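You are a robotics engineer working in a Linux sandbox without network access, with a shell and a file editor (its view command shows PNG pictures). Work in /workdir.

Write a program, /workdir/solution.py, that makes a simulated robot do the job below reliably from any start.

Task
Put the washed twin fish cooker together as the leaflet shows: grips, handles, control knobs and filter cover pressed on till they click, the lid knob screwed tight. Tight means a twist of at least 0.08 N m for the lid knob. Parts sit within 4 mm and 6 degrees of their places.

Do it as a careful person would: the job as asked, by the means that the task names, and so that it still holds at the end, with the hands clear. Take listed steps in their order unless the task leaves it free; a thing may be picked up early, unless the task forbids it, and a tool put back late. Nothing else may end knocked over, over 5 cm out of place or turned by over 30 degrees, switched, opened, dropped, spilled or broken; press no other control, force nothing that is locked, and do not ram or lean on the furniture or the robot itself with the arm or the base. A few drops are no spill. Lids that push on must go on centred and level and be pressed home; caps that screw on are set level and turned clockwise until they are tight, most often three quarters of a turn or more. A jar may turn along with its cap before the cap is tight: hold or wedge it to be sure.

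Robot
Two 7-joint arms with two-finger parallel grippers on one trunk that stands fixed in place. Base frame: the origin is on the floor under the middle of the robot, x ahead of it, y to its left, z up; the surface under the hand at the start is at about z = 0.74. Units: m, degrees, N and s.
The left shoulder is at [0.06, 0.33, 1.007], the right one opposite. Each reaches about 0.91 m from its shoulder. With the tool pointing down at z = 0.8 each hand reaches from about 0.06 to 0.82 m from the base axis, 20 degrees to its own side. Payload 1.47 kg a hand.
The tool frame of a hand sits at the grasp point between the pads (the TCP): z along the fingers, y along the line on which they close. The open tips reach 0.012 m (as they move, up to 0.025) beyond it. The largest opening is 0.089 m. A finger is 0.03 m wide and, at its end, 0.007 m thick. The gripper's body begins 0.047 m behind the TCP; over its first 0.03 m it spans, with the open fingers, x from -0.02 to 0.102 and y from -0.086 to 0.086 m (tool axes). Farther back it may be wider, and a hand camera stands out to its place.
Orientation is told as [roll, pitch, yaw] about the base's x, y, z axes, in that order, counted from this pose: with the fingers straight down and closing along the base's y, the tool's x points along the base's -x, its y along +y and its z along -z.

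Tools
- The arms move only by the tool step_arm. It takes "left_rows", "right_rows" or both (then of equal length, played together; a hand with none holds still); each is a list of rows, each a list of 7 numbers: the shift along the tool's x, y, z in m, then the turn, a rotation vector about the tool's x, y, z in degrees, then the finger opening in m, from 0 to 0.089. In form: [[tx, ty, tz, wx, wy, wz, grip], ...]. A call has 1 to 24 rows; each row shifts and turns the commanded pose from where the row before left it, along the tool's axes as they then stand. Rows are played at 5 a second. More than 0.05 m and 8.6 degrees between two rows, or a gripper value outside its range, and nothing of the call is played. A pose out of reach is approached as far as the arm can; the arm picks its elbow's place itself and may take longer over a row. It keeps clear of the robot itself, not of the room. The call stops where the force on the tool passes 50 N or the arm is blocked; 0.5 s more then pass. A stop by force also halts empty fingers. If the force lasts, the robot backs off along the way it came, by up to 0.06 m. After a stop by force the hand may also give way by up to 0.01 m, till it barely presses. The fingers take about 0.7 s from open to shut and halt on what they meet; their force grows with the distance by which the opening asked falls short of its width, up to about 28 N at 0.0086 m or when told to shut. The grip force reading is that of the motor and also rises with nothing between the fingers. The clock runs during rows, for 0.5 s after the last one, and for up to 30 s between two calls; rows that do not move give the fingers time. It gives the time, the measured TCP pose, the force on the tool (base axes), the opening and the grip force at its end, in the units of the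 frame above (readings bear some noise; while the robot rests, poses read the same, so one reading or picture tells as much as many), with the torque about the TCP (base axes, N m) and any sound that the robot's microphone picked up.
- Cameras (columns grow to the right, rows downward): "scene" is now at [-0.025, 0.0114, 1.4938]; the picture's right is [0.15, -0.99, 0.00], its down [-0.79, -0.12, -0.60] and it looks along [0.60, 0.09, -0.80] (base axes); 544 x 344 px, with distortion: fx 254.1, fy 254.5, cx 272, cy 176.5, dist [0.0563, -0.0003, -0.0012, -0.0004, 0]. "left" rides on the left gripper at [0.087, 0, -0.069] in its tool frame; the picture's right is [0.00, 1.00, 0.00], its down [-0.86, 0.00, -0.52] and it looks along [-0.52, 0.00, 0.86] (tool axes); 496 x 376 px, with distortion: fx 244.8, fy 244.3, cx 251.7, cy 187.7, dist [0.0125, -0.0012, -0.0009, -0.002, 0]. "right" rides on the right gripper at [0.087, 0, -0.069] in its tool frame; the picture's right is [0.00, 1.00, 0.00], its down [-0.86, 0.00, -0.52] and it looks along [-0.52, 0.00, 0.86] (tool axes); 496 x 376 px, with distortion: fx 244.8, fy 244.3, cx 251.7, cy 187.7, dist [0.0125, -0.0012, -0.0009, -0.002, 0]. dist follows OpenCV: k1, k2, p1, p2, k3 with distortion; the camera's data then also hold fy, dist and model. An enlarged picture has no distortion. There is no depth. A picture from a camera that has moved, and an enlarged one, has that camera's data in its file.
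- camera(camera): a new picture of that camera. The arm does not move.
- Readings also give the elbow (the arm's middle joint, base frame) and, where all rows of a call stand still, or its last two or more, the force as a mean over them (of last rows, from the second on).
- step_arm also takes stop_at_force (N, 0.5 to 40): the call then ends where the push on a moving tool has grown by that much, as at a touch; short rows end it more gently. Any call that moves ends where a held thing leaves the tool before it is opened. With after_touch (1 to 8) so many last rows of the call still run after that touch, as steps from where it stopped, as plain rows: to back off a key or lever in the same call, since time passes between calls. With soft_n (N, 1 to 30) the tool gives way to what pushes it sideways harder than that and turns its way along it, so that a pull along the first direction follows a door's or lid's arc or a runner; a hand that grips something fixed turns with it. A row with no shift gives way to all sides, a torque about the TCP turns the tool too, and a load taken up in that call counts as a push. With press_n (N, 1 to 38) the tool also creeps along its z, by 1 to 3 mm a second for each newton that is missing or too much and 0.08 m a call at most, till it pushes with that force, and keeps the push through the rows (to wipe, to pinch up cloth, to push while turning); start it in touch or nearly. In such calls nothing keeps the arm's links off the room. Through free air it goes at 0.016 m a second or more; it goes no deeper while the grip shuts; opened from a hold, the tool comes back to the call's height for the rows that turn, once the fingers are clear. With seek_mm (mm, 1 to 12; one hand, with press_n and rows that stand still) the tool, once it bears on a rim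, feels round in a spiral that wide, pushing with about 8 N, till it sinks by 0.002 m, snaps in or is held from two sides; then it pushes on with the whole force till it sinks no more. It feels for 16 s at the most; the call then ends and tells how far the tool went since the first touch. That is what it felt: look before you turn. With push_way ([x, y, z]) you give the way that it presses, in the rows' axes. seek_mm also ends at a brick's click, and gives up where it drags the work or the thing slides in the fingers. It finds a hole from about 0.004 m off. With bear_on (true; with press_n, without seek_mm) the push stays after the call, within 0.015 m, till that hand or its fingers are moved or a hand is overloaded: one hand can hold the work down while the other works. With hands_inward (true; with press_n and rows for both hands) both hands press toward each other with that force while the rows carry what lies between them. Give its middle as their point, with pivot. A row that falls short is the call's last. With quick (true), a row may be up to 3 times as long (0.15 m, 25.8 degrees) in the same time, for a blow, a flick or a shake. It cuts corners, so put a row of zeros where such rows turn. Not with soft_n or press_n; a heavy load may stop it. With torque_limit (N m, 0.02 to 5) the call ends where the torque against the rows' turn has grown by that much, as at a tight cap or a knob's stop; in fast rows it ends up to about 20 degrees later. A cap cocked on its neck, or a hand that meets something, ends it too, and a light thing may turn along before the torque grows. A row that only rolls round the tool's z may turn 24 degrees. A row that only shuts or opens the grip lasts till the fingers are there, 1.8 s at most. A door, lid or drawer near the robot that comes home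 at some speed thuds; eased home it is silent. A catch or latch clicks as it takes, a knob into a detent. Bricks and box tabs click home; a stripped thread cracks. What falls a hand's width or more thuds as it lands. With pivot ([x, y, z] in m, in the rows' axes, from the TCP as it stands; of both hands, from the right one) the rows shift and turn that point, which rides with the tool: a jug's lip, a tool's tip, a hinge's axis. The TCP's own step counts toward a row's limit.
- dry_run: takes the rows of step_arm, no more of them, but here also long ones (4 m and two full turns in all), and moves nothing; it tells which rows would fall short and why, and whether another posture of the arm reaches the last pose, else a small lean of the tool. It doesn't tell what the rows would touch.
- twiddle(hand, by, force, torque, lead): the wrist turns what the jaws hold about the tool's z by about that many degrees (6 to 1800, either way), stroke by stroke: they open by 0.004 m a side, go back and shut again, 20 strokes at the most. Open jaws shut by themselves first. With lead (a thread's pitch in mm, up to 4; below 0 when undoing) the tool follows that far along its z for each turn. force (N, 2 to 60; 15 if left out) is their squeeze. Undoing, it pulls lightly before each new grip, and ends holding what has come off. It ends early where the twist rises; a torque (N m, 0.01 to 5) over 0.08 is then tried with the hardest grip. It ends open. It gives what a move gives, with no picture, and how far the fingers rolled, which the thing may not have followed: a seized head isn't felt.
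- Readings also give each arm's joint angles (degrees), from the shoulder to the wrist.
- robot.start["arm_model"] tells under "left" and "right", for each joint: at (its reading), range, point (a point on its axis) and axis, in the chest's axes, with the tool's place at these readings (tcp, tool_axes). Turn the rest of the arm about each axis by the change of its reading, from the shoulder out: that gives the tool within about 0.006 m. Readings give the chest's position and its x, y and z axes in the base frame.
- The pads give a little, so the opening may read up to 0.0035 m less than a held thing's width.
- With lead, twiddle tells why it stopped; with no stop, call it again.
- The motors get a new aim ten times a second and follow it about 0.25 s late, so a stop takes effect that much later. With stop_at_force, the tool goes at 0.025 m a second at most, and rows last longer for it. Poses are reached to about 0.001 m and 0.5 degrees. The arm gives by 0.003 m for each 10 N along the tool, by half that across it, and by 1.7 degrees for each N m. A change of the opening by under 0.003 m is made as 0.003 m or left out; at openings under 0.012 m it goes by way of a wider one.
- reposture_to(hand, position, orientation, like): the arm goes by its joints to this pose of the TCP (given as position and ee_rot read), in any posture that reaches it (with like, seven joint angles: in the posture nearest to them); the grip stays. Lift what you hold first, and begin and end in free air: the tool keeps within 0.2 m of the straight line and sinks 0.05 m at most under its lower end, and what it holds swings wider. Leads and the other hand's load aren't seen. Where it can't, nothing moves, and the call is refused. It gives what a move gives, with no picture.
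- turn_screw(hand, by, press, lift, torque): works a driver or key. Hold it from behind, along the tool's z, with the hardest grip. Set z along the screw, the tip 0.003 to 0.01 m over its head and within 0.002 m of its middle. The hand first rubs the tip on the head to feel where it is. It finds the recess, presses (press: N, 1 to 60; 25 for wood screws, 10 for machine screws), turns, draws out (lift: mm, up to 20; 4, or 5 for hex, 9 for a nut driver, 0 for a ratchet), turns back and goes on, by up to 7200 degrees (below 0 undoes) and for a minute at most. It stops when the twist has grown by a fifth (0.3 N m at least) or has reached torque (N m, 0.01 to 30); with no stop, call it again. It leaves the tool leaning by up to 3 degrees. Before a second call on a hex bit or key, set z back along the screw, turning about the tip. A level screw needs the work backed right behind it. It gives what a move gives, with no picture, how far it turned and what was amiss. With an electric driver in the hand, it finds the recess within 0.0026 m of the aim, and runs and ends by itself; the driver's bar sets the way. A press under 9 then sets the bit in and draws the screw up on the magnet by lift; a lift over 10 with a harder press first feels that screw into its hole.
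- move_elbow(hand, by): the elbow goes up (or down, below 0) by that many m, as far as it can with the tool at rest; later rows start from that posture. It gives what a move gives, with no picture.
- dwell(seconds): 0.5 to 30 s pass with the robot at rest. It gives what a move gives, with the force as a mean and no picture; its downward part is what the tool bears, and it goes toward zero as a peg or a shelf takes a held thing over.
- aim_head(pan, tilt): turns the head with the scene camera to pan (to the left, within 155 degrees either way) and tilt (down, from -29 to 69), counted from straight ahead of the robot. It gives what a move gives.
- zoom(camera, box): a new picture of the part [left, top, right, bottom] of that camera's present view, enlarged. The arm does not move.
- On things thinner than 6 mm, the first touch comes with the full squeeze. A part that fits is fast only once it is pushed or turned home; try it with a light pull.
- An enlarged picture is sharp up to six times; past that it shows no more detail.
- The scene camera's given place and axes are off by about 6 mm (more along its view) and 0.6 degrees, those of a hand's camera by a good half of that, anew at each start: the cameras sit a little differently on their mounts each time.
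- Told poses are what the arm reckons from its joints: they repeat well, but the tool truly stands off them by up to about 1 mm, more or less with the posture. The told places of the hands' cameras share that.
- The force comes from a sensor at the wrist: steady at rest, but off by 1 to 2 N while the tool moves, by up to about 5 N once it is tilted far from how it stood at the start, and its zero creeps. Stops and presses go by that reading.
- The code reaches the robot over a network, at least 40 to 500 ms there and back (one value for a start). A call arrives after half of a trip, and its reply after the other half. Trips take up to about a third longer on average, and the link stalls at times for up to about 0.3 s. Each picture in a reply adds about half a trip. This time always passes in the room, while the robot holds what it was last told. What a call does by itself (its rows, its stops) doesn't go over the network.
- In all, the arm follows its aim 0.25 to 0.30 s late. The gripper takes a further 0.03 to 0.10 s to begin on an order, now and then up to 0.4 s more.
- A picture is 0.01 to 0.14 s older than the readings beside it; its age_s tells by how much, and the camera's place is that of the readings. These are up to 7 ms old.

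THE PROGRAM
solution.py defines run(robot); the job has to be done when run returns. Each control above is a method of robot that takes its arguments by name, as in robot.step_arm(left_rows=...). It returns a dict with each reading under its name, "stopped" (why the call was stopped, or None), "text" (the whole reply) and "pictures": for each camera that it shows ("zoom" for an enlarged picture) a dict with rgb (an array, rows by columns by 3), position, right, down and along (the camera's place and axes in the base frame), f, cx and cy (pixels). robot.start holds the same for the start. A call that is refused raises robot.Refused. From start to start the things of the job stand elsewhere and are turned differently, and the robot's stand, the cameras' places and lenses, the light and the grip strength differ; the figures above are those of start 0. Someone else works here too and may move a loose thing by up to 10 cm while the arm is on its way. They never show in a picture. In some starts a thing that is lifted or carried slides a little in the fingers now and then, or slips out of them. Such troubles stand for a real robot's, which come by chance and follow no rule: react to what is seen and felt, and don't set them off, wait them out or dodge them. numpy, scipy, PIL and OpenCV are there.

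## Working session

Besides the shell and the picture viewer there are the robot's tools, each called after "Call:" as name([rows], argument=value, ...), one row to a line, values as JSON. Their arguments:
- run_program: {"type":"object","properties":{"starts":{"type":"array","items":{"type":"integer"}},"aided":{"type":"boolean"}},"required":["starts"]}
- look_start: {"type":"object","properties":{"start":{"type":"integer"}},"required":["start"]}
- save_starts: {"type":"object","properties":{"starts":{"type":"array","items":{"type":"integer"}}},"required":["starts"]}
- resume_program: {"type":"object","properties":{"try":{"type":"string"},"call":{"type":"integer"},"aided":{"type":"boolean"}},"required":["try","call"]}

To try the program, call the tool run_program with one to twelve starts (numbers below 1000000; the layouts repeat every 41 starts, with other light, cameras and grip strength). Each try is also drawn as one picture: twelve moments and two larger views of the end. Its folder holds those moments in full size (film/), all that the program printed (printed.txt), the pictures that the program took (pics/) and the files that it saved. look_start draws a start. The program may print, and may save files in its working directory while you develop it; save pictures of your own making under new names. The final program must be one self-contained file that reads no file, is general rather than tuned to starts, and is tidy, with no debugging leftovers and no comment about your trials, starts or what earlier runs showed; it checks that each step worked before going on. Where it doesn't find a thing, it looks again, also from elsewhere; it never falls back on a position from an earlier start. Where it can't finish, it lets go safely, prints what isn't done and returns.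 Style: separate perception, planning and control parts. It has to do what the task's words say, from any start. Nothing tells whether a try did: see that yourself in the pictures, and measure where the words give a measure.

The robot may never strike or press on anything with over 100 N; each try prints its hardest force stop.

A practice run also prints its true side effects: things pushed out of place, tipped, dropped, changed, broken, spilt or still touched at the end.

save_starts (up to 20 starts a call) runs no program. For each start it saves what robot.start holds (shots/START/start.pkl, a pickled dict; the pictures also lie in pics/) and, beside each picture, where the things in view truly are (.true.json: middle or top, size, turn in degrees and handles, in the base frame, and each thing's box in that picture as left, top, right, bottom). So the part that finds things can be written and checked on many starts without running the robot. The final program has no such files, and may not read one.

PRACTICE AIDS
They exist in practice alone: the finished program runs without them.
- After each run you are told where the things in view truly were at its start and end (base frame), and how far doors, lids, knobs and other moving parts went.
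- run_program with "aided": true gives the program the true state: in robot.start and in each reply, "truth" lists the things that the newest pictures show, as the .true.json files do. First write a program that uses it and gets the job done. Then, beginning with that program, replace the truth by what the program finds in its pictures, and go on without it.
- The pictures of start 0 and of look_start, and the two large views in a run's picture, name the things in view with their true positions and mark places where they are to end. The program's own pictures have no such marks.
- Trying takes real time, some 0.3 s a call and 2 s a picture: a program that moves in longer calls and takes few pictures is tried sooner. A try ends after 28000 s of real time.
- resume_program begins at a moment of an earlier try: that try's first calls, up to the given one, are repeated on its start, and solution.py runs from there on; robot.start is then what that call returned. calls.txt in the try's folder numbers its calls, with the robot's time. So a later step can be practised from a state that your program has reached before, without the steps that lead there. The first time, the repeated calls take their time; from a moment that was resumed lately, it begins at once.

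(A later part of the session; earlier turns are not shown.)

Call:
run_program(starts=[12], aided=true)

```text
start 12: the program ran to its end; ended at 39 s after 25 calls; force stops 0; side effects: none; picture: runs/021_start12/film.png
truly, at the start (base frame, m): fish cooker housing middle [0.606, 0.153, 0.802], turned -85.0 degrees; enamel oil pot middle [0.534, 0.769, 0.798], turned 103.0 degrees; heater unit middle [0.537, 0.457, 0.817], turned -88.0 degrees; element guard middle [0.565, -0.423, 0.778], turned 127.0 degrees; small fry basket middle [0.327, -0.162, 0.795], turned 1.0 degrees; small fry basket middle [0.332, -0.382, 0.795], turned 1.0 degrees; drip cup middle [0.342, 0.561, 0.768], turned 86.0 degrees; fish cooker lid middle [0.525, -0.165, 0.763], turned 1.0 degrees; grease filter middle [0.74, -0.23, 0.752], turned 0.0 degrees; charcoal filter middle [0.74, -0.3, 0.752], turned 0.0 degrees; red heat knob middle [0.313, 0.742, 0.756], turned 10.0 degrees; white timer knob middle [0.35, 0.649, 0.756], turned -74.0 degrees; basket handle middle [0.713, -0.113, 0.757], turned 0.0 degrees; side grip middle [0.38, 0.48, 0.76], turned 178.0 degrees; basket handle middle [0.767, -0.113, 0.757], turned 0.0 degrees; side grip middle [0.353, 0.354, 0.76], turned 134.0 degrees
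truly, at the end (base frame, m): fish cooker housing middle [0.606, 0.153, 0.802], turned -85.0 degrees; enamel oil pot middle [0.534, 0.769, 0.798], turned 103.0 degrees; heater unit middle [0.537, 0.457, 0.817], turned -88.0 degrees; element guard middle [0.565, -0.423, 0.778], turned 127.0 degrees; small fry basket middle [0.327, -0.162, 0.795], turned 1.0 degrees; small fry basket middle [0.332, -0.382, 0.795], turned 1.0 degrees; drip cup middle [0.342, 0.561, 0.768], turned 86.0 degrees; fish cooker lid middle [0.525, -0.165, 0.763], turned 1.0 degrees; grease filter middle [0.74, -0.23, 0.752], turned 0.0 degrees; charcoal filter middle [0.74, -0.3, 0.752], turned 0.0 degrees; red heat knob middle [0.313, 0.742, 0.756], turned 10.0 degrees; white timer knob middle [0.35, 0.649, 0.756], turned -74.0 degrees; basket handle middle [0.713, -0.113, 0.757], turned 0.0 degrees; side grip middle [0.38, 0.48, 0.76], turned 178.0 degrees; basket handle middle [0.767, -0.113, 0.757], turned 0.0 degrees; side grip middle [0.353, 0.354, 0.76], turned 134.0 degrees
[[  65.   22.  -63.  123.  107.  100. -131.]]
right [ 0.5202 -0.0198  1.0495] [61.4, 19.5, -57.8, 123.0, 105.5, 97.3, -131.8] []
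right [ 0.5204 -0.0201  1.0501] [57.1, 17.9, -52.9, 122.7, 104.1, 95.7, -42.2] []
[[ -9.  12.   0. 122.  83.  97. -44.]]
left [0.5198 0.1505 1.05  ] [-9.2, 11.4, -0.2, 122.3, 83.4, 96.7, -44.2] []
left [0.5203 0.0339 1.0497] [-0.1, 11.3, 7.5, 122.7, 94.0, 83.8, -44.1] []
left [0.5195 0.021  1.0503] [0.9, 11.4, 8.4, 122.5, 95.2, 82.4, -44.1] []
left [0.5195 0.0211 1.0503] [0.9, 11.4, 8.4, 122.5, 95.2, 82.4, -44.1] []
```

```bash
cd /workdir && ls && ls src runs | head -60
```

```text
__pycache__
ba.py
dev.py
devlib.py
devshapes.py
dimfit.py
lab.py
lg.sh
montage.py
ortho.py
pics
rect.py
runs
shots
shw.py
solution.py
src
start0
tmp
runs:
002_start1
003_start0
004_start0
005_start0
006_start0
007_start0
008_start4
009_start0
010_start0
011_start0
012_start0
013_start0
014_start0
015_start0
016_start0
017_start0
018_start0
019_start12
019_start7
020_start0
020_start1
020_start2
020_start3
020_start4
020_start5
020_start6
020_start7
020_start8
020_start9
021_start12

src:
a_geometry.py
b_shape.py
d_vision.py
f_arm.py
h_control.py
```

```bash
cd /workdir && cat src/a_geometry.py src/b_shape.py src/d_vision.py
```

```text
"""Assembles the twin fish cooker in the order of its leaflet.

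Parts of this file: geometry, models of the things, perception, planning, control, the job.
Lengths are in m and angles in degrees, except in the models, which are written in mm.
"""
import itertools
from dataclasses import dataclass, field

import cv2
import numpy as np
from scipy.ndimage import map_coordinates
from scipy.optimize import least_squares
from scipy.spatial.transform import Rotation

# ======================================================================================
# Geometry: poses are 4 x 4 matrices
# ======================================================================================

MM = 0.001
UP = np.array([0.0, 0.0, 1.0])


def pose(position=(0, 0, 0), rotation=np.eye(3)):
    result = np.eye(4)
    result[:3, :3], result[:3, 3] = rotation, position
    return result


def turn(axis, degrees):
    """The rotation matrix about an axis."""
    return Rotation.from_rotvec(unit(np.asarray(axis, float)) * np.radians(degrees)).as_matrix()


def flat(x, y, z, yaw=0.0):
    """An upright pose."""
    return pose((x, y, z), turn(UP, yaw))


def inverse(p):
    return pose(-p[:3, :3].T @ p[:3, 3], p[:3, :3].T)


def apply(p, points):
    return np.asarray(points) @ p[:3, :3].T + p[:3, 3]


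def shifted(p, shift):
    """The pose moved along the base's axes."""
    return pose(p[:3, 3] + shift, p[:3, :3])


def raised(p, height):
    return shifted(p, UP * height)


def nudged(p, step):
    """The pose shifted by step[:3] and turned about its origin by the rotation vector step[3:]."""
    return pose(p[:3, 3] + step[:3], Rotation.from_rotvec(step[3:]).as_matrix() @ p[:3, :3])


def difference(a, b):
    """The step that nudges b into a."""
    return np.r_[a[:3, 3] - b[:3, 3], Rotation.from_matrix(a[:3, :3] @ b[:3, :3].T).as_rotvec()]


def unit(v):
    return v / np.maximum(np.linalg.norm(v, axis=-1, keepdims=True), 1e-12)


def heading(v):
    return np.degrees(np.arctan2(v[1], v[0]))


def yaw_of(p):
    return heading(p[:3, 0])


def tilt_of(p):
    return np.degrees(np.arccos(np.clip(p[2, 2], -1, 1)))


def wrapped(degrees, period=360):
    return (degrees + period / 2) % period - period / 2


def levelled(p):
    """The pose stood upright by the shortest turn."""
    axis = np.cross(p[:3, 2], UP)
    return pose(p[:3, 3], turn(axis, tilt_of(p)) @ p[:3, :3])


def gap(a, b):
    """The distance and the angle between two poses."""
    step = difference(a, b)
    return np.linalg.norm(step[:3]), np.degrees(np.linalg.norm(step[3:]))


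# ======================================================================================
# Models: what each thing looks like, the room it takes, where it is held and where it goes
# ======================================================================================


def rectangle(x0, x1, y0, y1, corner=0.0):
    """A counter-clockwise outline, with rounded corners if asked."""
    if not corner:
        return np.array([(x1, y1), (x0, y1), (x0, y0), (x1, y0)], float)
    centres = rectangle(x0 + corner, x1 - corner, y0 + corner, y1 - corner)
    angles = np.radians(90 * np.arange(4)[:, None] + np.linspace(0, 90, 4))
    return (centres[:, None] + corner * np.stack([np.cos(angles), np.sin(angles)], -1)).reshape(-1, 2)


def centred(width, depth, corner=0.0, x=0.0, y=0.0):
    return rectangle(x - width / 2, x + width / 2, y - depth / 2, y + depth / 2, corner)


def circle(radius, x=0.0, y=0.0, count=24):
    angles = np.linspace(0, 2 * np.pi, count, endpoint=False)
    return np.c_[x + radius * np.cos(angles), y + radius * np.sin(angles)]


class Shape:
    """Points along a thing's edges, and boxes that fill it. Given in mm, kept in m.

    A point lies on the axis of its edge's rounding and knows the two faces that meet there.
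    Its shade is +1 where the thing is darker than what shows beyond the edge, -1 where it is
    lighter and 0 where that depends on the light.
    """

    def __init__(self, spacing):
        self.spacing = spacing
        self.rows = np.zeros((0, 15))
        self.boxes = np.zeros((0, 2, 3))

    def line(self, start, end, face_a, face_b, radius=0.0, shade=0, crease=False):
        start, end = np.asarray(start, float), np.asarray(end, float)
        count = max(1, int(np.linalg.norm(end - start) / self.spacing + 0.537))
        points = start + (np.arange(count)[:, None] + 0.5) / count * (end - start)
        rest = np.r_[unit(end - start), face_a, face_b, radius * MM, shade, crease]
        self.rows = np.vstack([self.rows, np.c_[points * MM, np.tile(rest, (count, 1))]])

    def prism(self, outline, z0, z1, radius=0.0, shade=0, crease=False, foot=True):
        """The edges of an upright prism; a clockwise outline gives those of a hole."""
        along = unit(np.roll(outline, -1, 0) - outline)
        out = np.c_[along[:, 1], -along[:, 0], np.zeros(len(outline))]
        before = np.roll(out, 1, 0)
        inset = outline - radius * ((out + before) / (1 + (out * before).sum(1, keepdims=True)))[:, :2]
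        for a, b, face, previous in zip(inset, np.roll(inset, -1, 0), out, before):
            self.line([*a, z1 - radius], [*b, z1 - radius], face, UP, radius, shade, crease)
            if foot:
                self.line([*a, z0 + radius], [*b, z0 + radius], face, -UP, radius, shade)
            if np.cross(previous, face)[2] > 0 and z1 - z0 > 2 * radius + self.spacing:
                self.line([*a, z0 + radius], [*a, z1 - radius], previous, face, radius, shade)

    def block(self, x0, x1, y0, y1, z0, z1, radius=0.0, **style):
        self.prism(rectangle(x0, x1, y0, y1, radius * 1.01), z0, z1, radius, **style)
        self.solid(x0, x1, y0, y1, z0, z1)

    def post(self, x, y, diameter, z0, z1, radius=0.0, **style):
        self.prism(circle(diameter / 2, x, y, 24 if diameter > 12 else 12), z0, z1, radius, **style)
        for a, b in ((0.46, 0.19), (0.35, 0.35), (0.19, 0.46)):
            self.solid(x - a * diameter, x + a * diameter, y - b * diameter, y + b * diameter, z0, z1)

    def paint(self, outline, z, shade):
        """The border of a mark on a level face."""
        for a, b in zip(outline, np.roll(outline, -1, 0)):
            out = unit(np.array([b[1] - a[1], a[0] - b[0], 0.0]))
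            self.line([*a, z], [*b, z], unit(UP + 0.05 * out), UP, 0.0, shade, True)

    def tube(self, points, diameter, bend, shade=0):
        """The straight runs of a tube whose runs follow the axes."""
        for a, b in itertools.pairwise(np.array(points, float)):
            along = unit(b - a)
            u = np.roll(np.abs(along), 1)
            v = np.cross(along, u)
            for face_a, face_b in ((u, v), (v, -u), (-u, -v), (-v, u)):
                self.line(a + bend * along, b - bend * along, face_a, face_b, diameter / 2, shade)
            self.solid(*np.c_[np.minimum(a, b) - 0.35 * diameter, np.maximum(a, b) + 0.35 * diameter].ravel())

    def solid(self, x0, x1, y0, y1, z0, z1):
        self.boxes = np.vstack([self.boxes, np.array([[[x0, y0, z0], [x1, y1, z1]]]) * MM])

    def walls(self, outer, inner, z0, z1):
        """Fills the room between two rectangles."""
        (x0, y0), (x1, y1) = outer.min(0), outer.max(0)
        (u0, v0), (u1, v1) = inner.min(0), inner.max(0)
        for box in ((x0, u0, v0, v1), (u1, x1, v0, v1), (u0, u1, y0, v0), (u0, u1, v1, y1)):
            self.solid(*box, z0, z1)


# ======================================================================================
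# Perception
# ======================================================================================


class View:
    """A picture as a pinhole camera, with the things that may hide others in it."""

    def __init__(self, picture, camera_pose):
        rgb = np.ascontiguousarray(picture["rgb"])
        self.f = picture["f"]
        self.centre = np.array([picture["cx"], picture["cy"]]) - 0.5
        if "dist" in picture:
            pinhole = np.array([[self.f, 0, self.centre[0]], [0, self.f, self.centre[1]], [0, 0, 1]])
            lens = pinhole.copy()
            lens[1, 1] = picture.get("fy", self.f)
            maps = cv2.initUndistortRectifyMap(lens, np.array(picture["dist"], float), None, pinhole,
                                               rgb.shape[1::-1], cv2.CV_32FC1)
            rgb = cv2.remap(rgb, *maps, cv2.INTER_CUBIC, borderMode=cv2.BORDER_REPLICATE)
        self.rgb = rgb
        self.size = np.array(rgb.shape[1::-1])
        self.smooth = cv2.GaussianBlur(np.sqrt(rgb.astype(np.float32) + 8) * 16, (0, 0), 0.8)
        self.pose = camera_pose
        self.blockers = []

    @property
    def eye(self):
        return self.pose[:3, 3]

    def project(self, points):
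        """Pixels and depths of points."""
        local = (np.asarray(points) - self.eye) @ self.pose[:3, :3]
        depth = np.maximum(local[..., 2:], 1e-3)
        return self.centre + self.f * local[..., :2] / depth, depth[..., 0]

    def rays(self, pixels):
        local = (np.asarray(pixels, float) - self.centre) / self.f
        return np.concatenate([local, np.ones_like(local[..., :1])], -1) @ self.pose[:3, :3].T

    def on_level(self, pixels, z):
        rays = self.rays(pixels)
        return self.eye + rays * (z - self.eye[2]) / rays[..., 2:]

    def inside(self, pixels, margin=3):
        return ((pixels >= margin) & (pixels <= self.size - 1 - margin)).all(-1)

    def sample(self, image, pixels):
        pixels = pixels.astype(np.float32)
        return cv2.remap(image, pixels[..., 0], pixels[..., 1], cv2.INTER_LINEAR, borderMode=cv2.BORDER_REPLICATE)

    def blocked(self, points):
        result = np.zeros(len(points), bool)
        for boxes, place in self.blockers:
            back = inverse(place)
            result |= hidden(apply(back, points), apply(back, self.eye), boxes)
        return result


def hidden(points, eye, boxes, shrink=0.0):
    """Which points lie behind one of the boxes."""
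    if not len(boxes) or not len(points):
        return np.zeros(len(points), bool)
    inset = np.minimum(shrink, 0.4 * (boxes[:, 1] - boxes[:, 0]))
    slope = 1 / ((eye - points) + 1e-12)[:, None]
    a = (boxes[:, 0] + inset - points[:, None]) * slope
    b = (boxes[:, 1] - inset - points[:, None]) * slope
    enter, leave = np.minimum(a, b).max(2), np.maximum(a, b).min(2)
    return ((enter < leave) & (leave > 0) & (enter < 1)).any(1)


@dataclass
class Edges:
    """The edge points of a shape that one view should show."""
    rows: np.ndarray
    points: np.ndarray
    pixels: np.ndarray
    normals: np.ndarray
    depths: np.ndarray
    shades: np.ndarray


def edge_points(rows, eye):
    """Where the edges show from an eye, and the outward direction across each."""
    across = unit(np.cross(rows[:, 3:6], eye - rows[:, :3]))
    to_eye = unit(eye - rows[:, :3])
    both = ((rows[:, 6:9] * to_eye).sum(1) > 0) & ((rows[:, 9:12] * to_eye).sum(1) > 0)
    outward = rows[:, 6:9] + np.where(both, -1, 1)[:, None] * rows[:, 9:12]
    across *= np.sign((across * outward).sum(1))[:, None]
    bulge = np.where(both[:, None], unit(rows[:, 6:9] + rows[:, 9:12]), across)
    return rows[:, :3] + rows[:, 12:13] * bulge, across


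def visible_edges(shape, place, view):
    rows = shape.rows
    eye = apply(inverse(place), view.eye)
    to_eye = unit(eye - rows[:, :3])
    a, b = (rows[:, 6:9] * to_eye).sum(1), (rows[:, 9:12] * to_eye).sum(1)
    shown = ((a > 0) != (b > 0)) | ((rows[:, 14] > 0) & (np.minimum(a, b) > 0.15))
    index = np.flatnonzero(shown & (np.abs((rows[:, 3:6] * to_eye).sum(1)) < 0.97))
    local, across = edge_points(rows[index], eye)
    points = apply(place, local)
    pixels, depths = view.project(points)
    keep = view.inside(pixels) & (depths > 0.02)
    keep[keep] = ~hidden(local[keep] + 0.4 * MM * across[keep], eye, shape.boxes, 0.3 * MM)
    keep[keep] = ~view.blocked(points[keep])
    index, points, pixels, across = index[keep], points[keep], pixels[keep], across[keep]
    along = unit(view.project(points + 1e-4 * rows[index, 3:6] @ place[:3, :3].T)[0] - pixels)
    outward = view.project(points + 1e-4 * across @ place[:3, :3].T)[0] - pixels
    normals = along[:, ::-1] * (1, -1)
    normals *= np.sign((normals * outward).sum(1))[:, None]
    plain_crease = (np.minimum(a, b)[index] > 0) & ((rows[index, 6:9] * rows[index, 9:12]).sum(1) < 0.9)
    return Edges(index, points, pixels, normals, depths[keep], np.where(plain_crease, 0, rows[index, 13]))


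def find_edges(view, edges, reach):
    """For each point, how many pixels along its normal the picture's edge lies, and its strength."""
    reaches = np.clip(reach * view.f / edges.depths, 1.6, 40)
    half = int(np.ceil(reaches.max())) + 2
    steps = np.arange(-half, half + 1.0)
    line = edges.pixels[:, None] + steps[:, None] * edges.normals[:, None]
    along = edges.normals[:, None, ::-1] * (1, -1)
    profile = sum(view.sample(view.smooth, line + k * along) for k in (-1.5, 0, 1.5)) / 3
    slope = (profile[:, 2:] - profile[:, :-2]) / 2
    steps = steps[1:-1]
    strength = np.sqrt((slope ** 2).mean(2))
    strength *= np.where(slope.mean(2) * edges.shades[:, None] < -0.3 * strength, 0.2, 1.0)
    left, middle, right = strength[:, :-2], strength[:, 1:-1], strength[:, 2:]
    near = steps[1:-1] / reaches[:, None]
    merit = np.sqrt(middle) * np.exp(-0.7 * near ** 2) * ((middle >= left) & (middle > right) & (np.abs(near) <= 1))
    best = (np.arange(len(merit)), merit.argmax(1))
    bend = np.minimum(left[best] - 2 * middle[best] + right[best], -1e-6)
    offsets = steps[1:-1][best[1]] + np.clip((left[best] - right[best]) / (2 * bend), -0.5, 0.5)
    return offsets, np.where(merit[best] > 0, middle[best], 0.0)


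def pixel_gradient(view, edges):
    """How far each point moves along its normal in the picture for a shift in the room."""
    slant = -((edges.pixels - view.centre) * edges.normals).sum(1, keepdims=True)
    return np.c_[view.f * edges.normals, slant] / edges.depths[:, None] @ view.pose[:3, :3].T
```

```bash
cd /workdir && cat src/f_arm.py src/h_control.py dev.py solution.py
```

```text
# ======================================================================================
# Planning
# ======================================================================================


def dot(a, b):
    return (a * b).sum(-1, keepdims=True)


def signed_angle(a, b, axis):
    return np.degrees(np.arctan2(dot(np.cross(a, b), axis), dot(a, b)))[..., 0]


@dataclass
class Postures:
    """Postures of one arm for a row of tool poses."""
    joints: np.ndarray
    elbows: np.ndarray
    wrists: np.ndarray
    slack: np.ndarray


class Arm:
    """The kinematics of one arm, taken from the robot's own description.

    Its elbow is kept up and swung to the left by the swivel.
    """

    def __init__(self, start, side, swivel):
        self.side, self.swivel = side, swivel
        description = start["arm_model"][side]
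        chest = pose(start["chest position"], np.array(start["chest axes"]).T)
        self.limits = np.array(description["range"], float)
        points = apply(chest, description["point"])
        axes = unit(np.array(description["axis"]) @ chest[:3, :3].T)
        undo = np.eye(4)
        for i, reading in enumerate(description["at"]):
            points[i], axes[i] = apply(undo, points[i]), undo[:3, :3] @ axes[i]
            rotation = turn(axes[i], -reading)
            undo = pose(points[i] - rotation @ points[i], rotation) @ undo
        self.points, self.axes = points, axes
        self.stretched = undo @ chest @ pose(description["tcp"], np.array(description["tool_axes"]).T)
        self.shoulder = points[0]
        self.sense = np.sign(axes[:, 1] + axes[:, 2])
        self.upper, self.fore = (points[3] - points[0])[::2], (points[4] - points[3])[::2]
        self.hand = (self.stretched[:3, 3] - points[4])[::2]

    def forward(self, joints):
        """Tool poses, elbows and wrists for rows of joint angles."""
        joints = np.atleast_2d(joints)
        moved, marks = np.tile(np.eye(4), (len(joints), 1, 1)), []
        for point, axis, angles in zip(self.points, self.axes, joints.T):
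            marks.append(moved[:, :3, :3] @ point + moved[:, :3, 3])
            link = np.tile(np.eye(4), (len(joints), 1, 1))
            link[:, :3, :3] = Rotation.from_rotvec(np.radians(angles)[:, None] * axis).as_matrix()
            link[:, :3, 3] = point - link[:, :3, :3] @ point
            moved = moved @ link
        return moved @ self.stretched, marks[3], marks[4]

    def solve(self, tools):
        """The postures for tool poses; slack is the reach to spare."""
        tools, swivel = np.reshape(tools, (-1, 4, 4)), self.swivel
        forward = tools[:, :3, 2]
        heel = tools[:, :3, 3] - self.hand[1] * forward
        upper, fore = np.linalg.norm(self.upper), np.linalg.norm(self.fore)
        pitch_axis = unit(np.cross(heel - self.shoulder, forward))
        for _ in range(8):
            wrists = heel - self.hand[0] * np.cross(pitch_axis, forward)
            span = np.linalg.norm(wrists - self.shoulder, axis=1, keepdims=True)
            line = (wrists - self.shoulder) / span
            level = unit(np.cross(UP, line))
            lift = np.cos(np.radians(swivel)) * np.cross(line, level) + np.sin(np.radians(swivel)) * level
            hinge = np.cross(lift, line)
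            cosine = np.clip((upper ** 2 + span ** 2 - fore ** 2) / (2 * upper * span), -1, 1)
            elbows = self.shoulder + upper * (cosine * line + np.sqrt(1 - cosine ** 2) * lift)
            upper_axis = self._link_axis(unit(elbows - self.shoulder), hinge, self.upper)
            fore_axis = self._link_axis(unit(wrists - elbows), hinge, self.fore)
            pitch_axis = unit(np.cross(fore_axis, forward) + 0.15 * pitch_axis)
        shoulder_axis = unit(np.cross(UP, upper_axis) + 1e-6 * hinge)
        if not swivel:
            shoulder_axis *= np.sign(dot(shoulder_axis, hinge))
        joints = np.stack([signed_angle(np.array([0, 1.0, 0]), shoulder_axis, UP),
                           signed_angle(UP, upper_axis, shoulder_axis),
                           signed_angle(shoulder_axis, hinge, upper_axis),
                           signed_angle(upper_axis, fore_axis, hinge),
                           signed_angle(hinge, pitch_axis, fore_axis),
                           signed_angle(fore_axis, forward, pitch_axis),
                           signed_angle(pitch_axis, -tools[:, :3, 1], forward)], 1)
        return Postures(joints * self.sense, elbows, wrists, upper + fore - span[:, 0])

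    @staticmethod
    def _link_axis(direction, hinge, link):
        """The roll axis of a link whose far joint is set off to the side."""
        side, length = unit(link)
        return length * direction - side * np.cross(hinge, direction)



# ======================================================================================
# Control
# ======================================================================================


@dataclass(frozen=True)
class Pace:
    """The longest shift and turn of one row."""
    shift: float
    turn: float


BRISK, STEADY, GENTLE, CREEP = Pace(0.04, 8.0), Pace(0.025, 6.0), Pace(0.012, 3.0), Pace(0.003, 1.5)


class Link:
    """The robot and its newest readings."""

    def __init__(self, robot):
        self.robot, self.readings = robot, robot.start

    def call(self, tool, **arguments):
        self.readings = getattr(self.robot, tool)(**arguments)
        return self.readings


class Hand:
    """One arm with its gripper and camera."""

    def __init__(self, link, arm):
        self.link, self.arm, self.side = link, arm, arm.side
        self.opening = WIDEST
        self.camera = Camera(link.readings["pictures"][self.side], self.tool)

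    def read(self, name):
        return np.array(self.link.readings[f"{self.side}_{name}"])

    @property
    def tool(self):
        return pose(self.read("position"), Rotation.from_euler("xyz", self.read("ee_rot"), degrees=True).as_matrix()) @ DOWN

    @property
    def width(self):
        return float(self.read("gripper_width"))

    def play(self, steps, **options):
        """Plays steps that are given along the tool's axes."""
        rows = [[*map(float, step), float(self.opening)] for step in steps]
        return self.link.call("step_arm", **{f"{self.side}_rows": rows}, **options)

    def follow(self, path, pace, stop_at_force=None):
        """Moves through the poses, easing in and out. False if something stopped the hand."""
        options = {"stop_at_force": stop_at_force} if stop_at_force else {}
        path = [self.tool, *path]
        steps = np.array([difference(b, a) for a, b in itertools.pairwise(path)])
        lengths = np.maximum(np.linalg.norm(steps[:, :3], axis=1) / pace.shift,
                             np.degrees(np.linalg.norm(steps[:, 3:], axis=1)) / pace.turn)
        marks = np.r_[0, np.cumsum(lengths + 1e-9)]
        for begin, end in itertools.pairwise(np.linspace(0, marks[-1], int(marks[-1] / 20) + 2)):
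            count = int(np.ceil(end - begin))
            shares = np.r_[0.3, 0.7, np.ones(count - 2), 0.7, 0.3] if count > 2 else np.ones(count)
            places = np.interp(begin + (end - begin) * np.cumsum(shares) / shares.sum(), marks, np.arange(len(marks)))
            legs = np.minimum(places.astype(int), len(steps) - 1)
            poses = [self.tool] + [nudged(path[leg], steps[leg] * (place - leg)) for leg, place in zip(legs, places)]
            moves = [difference(inverse(a) @ b, np.eye(4)) for a, b in itertools.pairwise(poses)]
            reply = self.play([np.r_[m[:3], np.degrees(m[3:])] for m in moves] + [np.zeros(6)], **options)
            if reply["stopped"]:
                return False
        return True

    def settle(self, goal, pace=GENTLE, within=0.4 * MM, stop_at_force=None):
        """Moves to the pose and corrects what the readings show to be left."""
        for _ in range(4):
            distance, angle = gap(self.tool, goal)
            if distance < within and angle < 0.4:
                break
            if not self.follow([goal], pace, stop_at_force):
                return False
        return True

    def swing(self, goal):
        """Goes by the joints, which also puts the elbow where the plans expect it."""
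        angles = Rotation.from_matrix((goal @ DOWN)[:3, :3]).as_euler("xyz", degrees=True)
        self.link.call("reposture_to", hand=self.side, position=goal[:3, 3].tolist(), orientation=angles.tolist(),
                       like=self.arm.solve(goal).joints[0].tolist())

    def grip(self, opening):
        self.opening = opening
        self.play([np.zeros(6)])

    def look(self, points=None):
        """A new view, enlarged to the points if any are given."""
        box = None if points is None else self.camera.box_around(points, self.tool)
        if box is None:
            picture = self.link.robot.camera(camera=self.side)["pictures"][self.side]
        else:
            picture = self.link.robot.zoom(camera=self.side, box=box)["pictures"]["zoom"]
        return View(picture, self.camera, self.tool, self.width)
"""dev helpers: load the pieces, record a run"""
import sys, glob, pickle, time, os
sys.path.insert(0,'/workdir')
def source(upto='z'):
    return ''.join(open(f).read() for f in sorted(glob.glob('/workdir/src/*.py')) if os.path.basename(f)[0]<=upto)
class Recorder:
    """wraps the robot; logs calls and replies; pictures as png bytes"""
    def __init__(s,robot):
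        import cv2,numpy as np
        s._r=robot; s.Refused=robot.Refused; s.start=robot.start; s._f=open('calls.pkl','wb'); s._n=0; s._put('start',{},robot.start)
    def _put(s,name,kw,r):
        import cv2,numpy as np
        r=dict(r)
        if r.get('pictures'):
            r['pictures']={k:{**{a:b for a,b in p.items() if a!='rgb'},'png':cv2.imencode('.png',np.asarray(p['rgb']),[cv2.IMWRITE_PNG_COMPRESSION,1])[1]} for k,p in r['pictures'].items()}
        pickle.dump((name,kw,r),s._f); s._f.flush(); s._n+=1
    def __getattr__(s,name):
        def call(**kw):
            try: r=getattr(s._r,name)(**kw)
            except s._r.Refused as e:
                s._put(name,kw,{'refused':str(e)}); raise
            s._put(name,kw,r); return r
        return call
def calls(run,decode=True):
    import cv2
    d=glob.glob(f'/workdir/runs/{run}*')[0]; out=[]
    with open(d+'/calls.pkl','rb') as f:
        while True:
            try: c=pickle.load(f)
            except EOFError: break
            if decode:
                for p in (c[2].get('pictures') or {}).values(): p['rgb']=cv2.imdecode(p.pop('png'),1)
            out.append(c)
    return out
import sys; sys.path.insert(0,'/workdir')
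import dev
for f in ('a_geometry','f_arm'): exec(open(f'/workdir/src/{f}.py').read())
DOWN=pose(rotation=np.diag([-1.,1,-1])); WIDEST=0.089
class Camera:
    def __init__(s,p,t): s.mount=inverse(t)@pose(p['position'],np.array([p['right'],p['down'],p['along']]).T)
exec(open('/workdir/src/h_control.py').read())
def tool(p,z,x): z=unit(np.array(z,float)); x=np.array(x,float); return pose(p,np.c_[x,np.cross(z,x),z])
def run(robot):
    robot=dev.Recorder(robot); link=Link(robot)
    L,R=Hand(link,Arm(robot.start,'left',0)),Hand(link,Arm(robot.start,'right',20))
    def say(h): print(h.side,h.tool[:3,3].round(4),h.read('joint angles').tolist(),[l[:90] for l in link.readings['text'].split('\n') if not l.startswith(('left_','right_','chest','head','clock','left joints','right joints'))])
    L.swing(flat(0.45,0.45,1.08,180)@DOWN)
    R.swing(pose((0.66,-0.06,1.088),turn(UP,24)@turn((0,1,0),-28)@turn(UP,180)@DOWN[:3,:3]))
    Rt=tool((0.52,-0.02,1.05),(0,1,0),(0,0,1)); print(R.arm.solve(Rt).joints.round()); R.swing(Rt); R.play([np.zeros(6)]); say(R)
    robot.aim_head(pan=-10,tilt=40)
    for w in (0.089,0.05,0.018):
        R.grip(w); robot.zoom(camera='scene',box=[170,107,374,236])
    Rt=tool((0.52,-0.02,1.05),(0,1,0),(0,0,1))@flat(0,0,0,90); R.follow([Rt],BRISK); say(R); robot.zoom(camera='scene',box=[170,107,374,236])
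    Rt=tool((0.52,-0.02,1.05),(0,1,0),(0,0,1)); R.follow([Rt],BRISK)
    Lt=tool((0.52,0.15,1.05),(0,-1,0),(1,0,0)); print(L.arm.solve(Lt).joints.round()); L.swing(Lt); L.grip(0.05); say(L); robot.camera(camera='left')
    L.follow([tool((0.52,-0.02+0.025+0.024+0.005,1.05),(0,-1,0),(1,0,0))],GENTLE,5); say(L); robot.camera(camera='left'); robot.zoom(camera='scene',box=[170,107,374,236])
    L.follow([tool((0.52,-0.02+0.025+0.024-0.008,1.05),(0,-1,0),(1,0,0))],GENTLE,5); say(L); L.grip(0.034); say(L); L.grip(0.05)
    L.follow([Lt],GENTLE); robot.camera(camera='scene')
```

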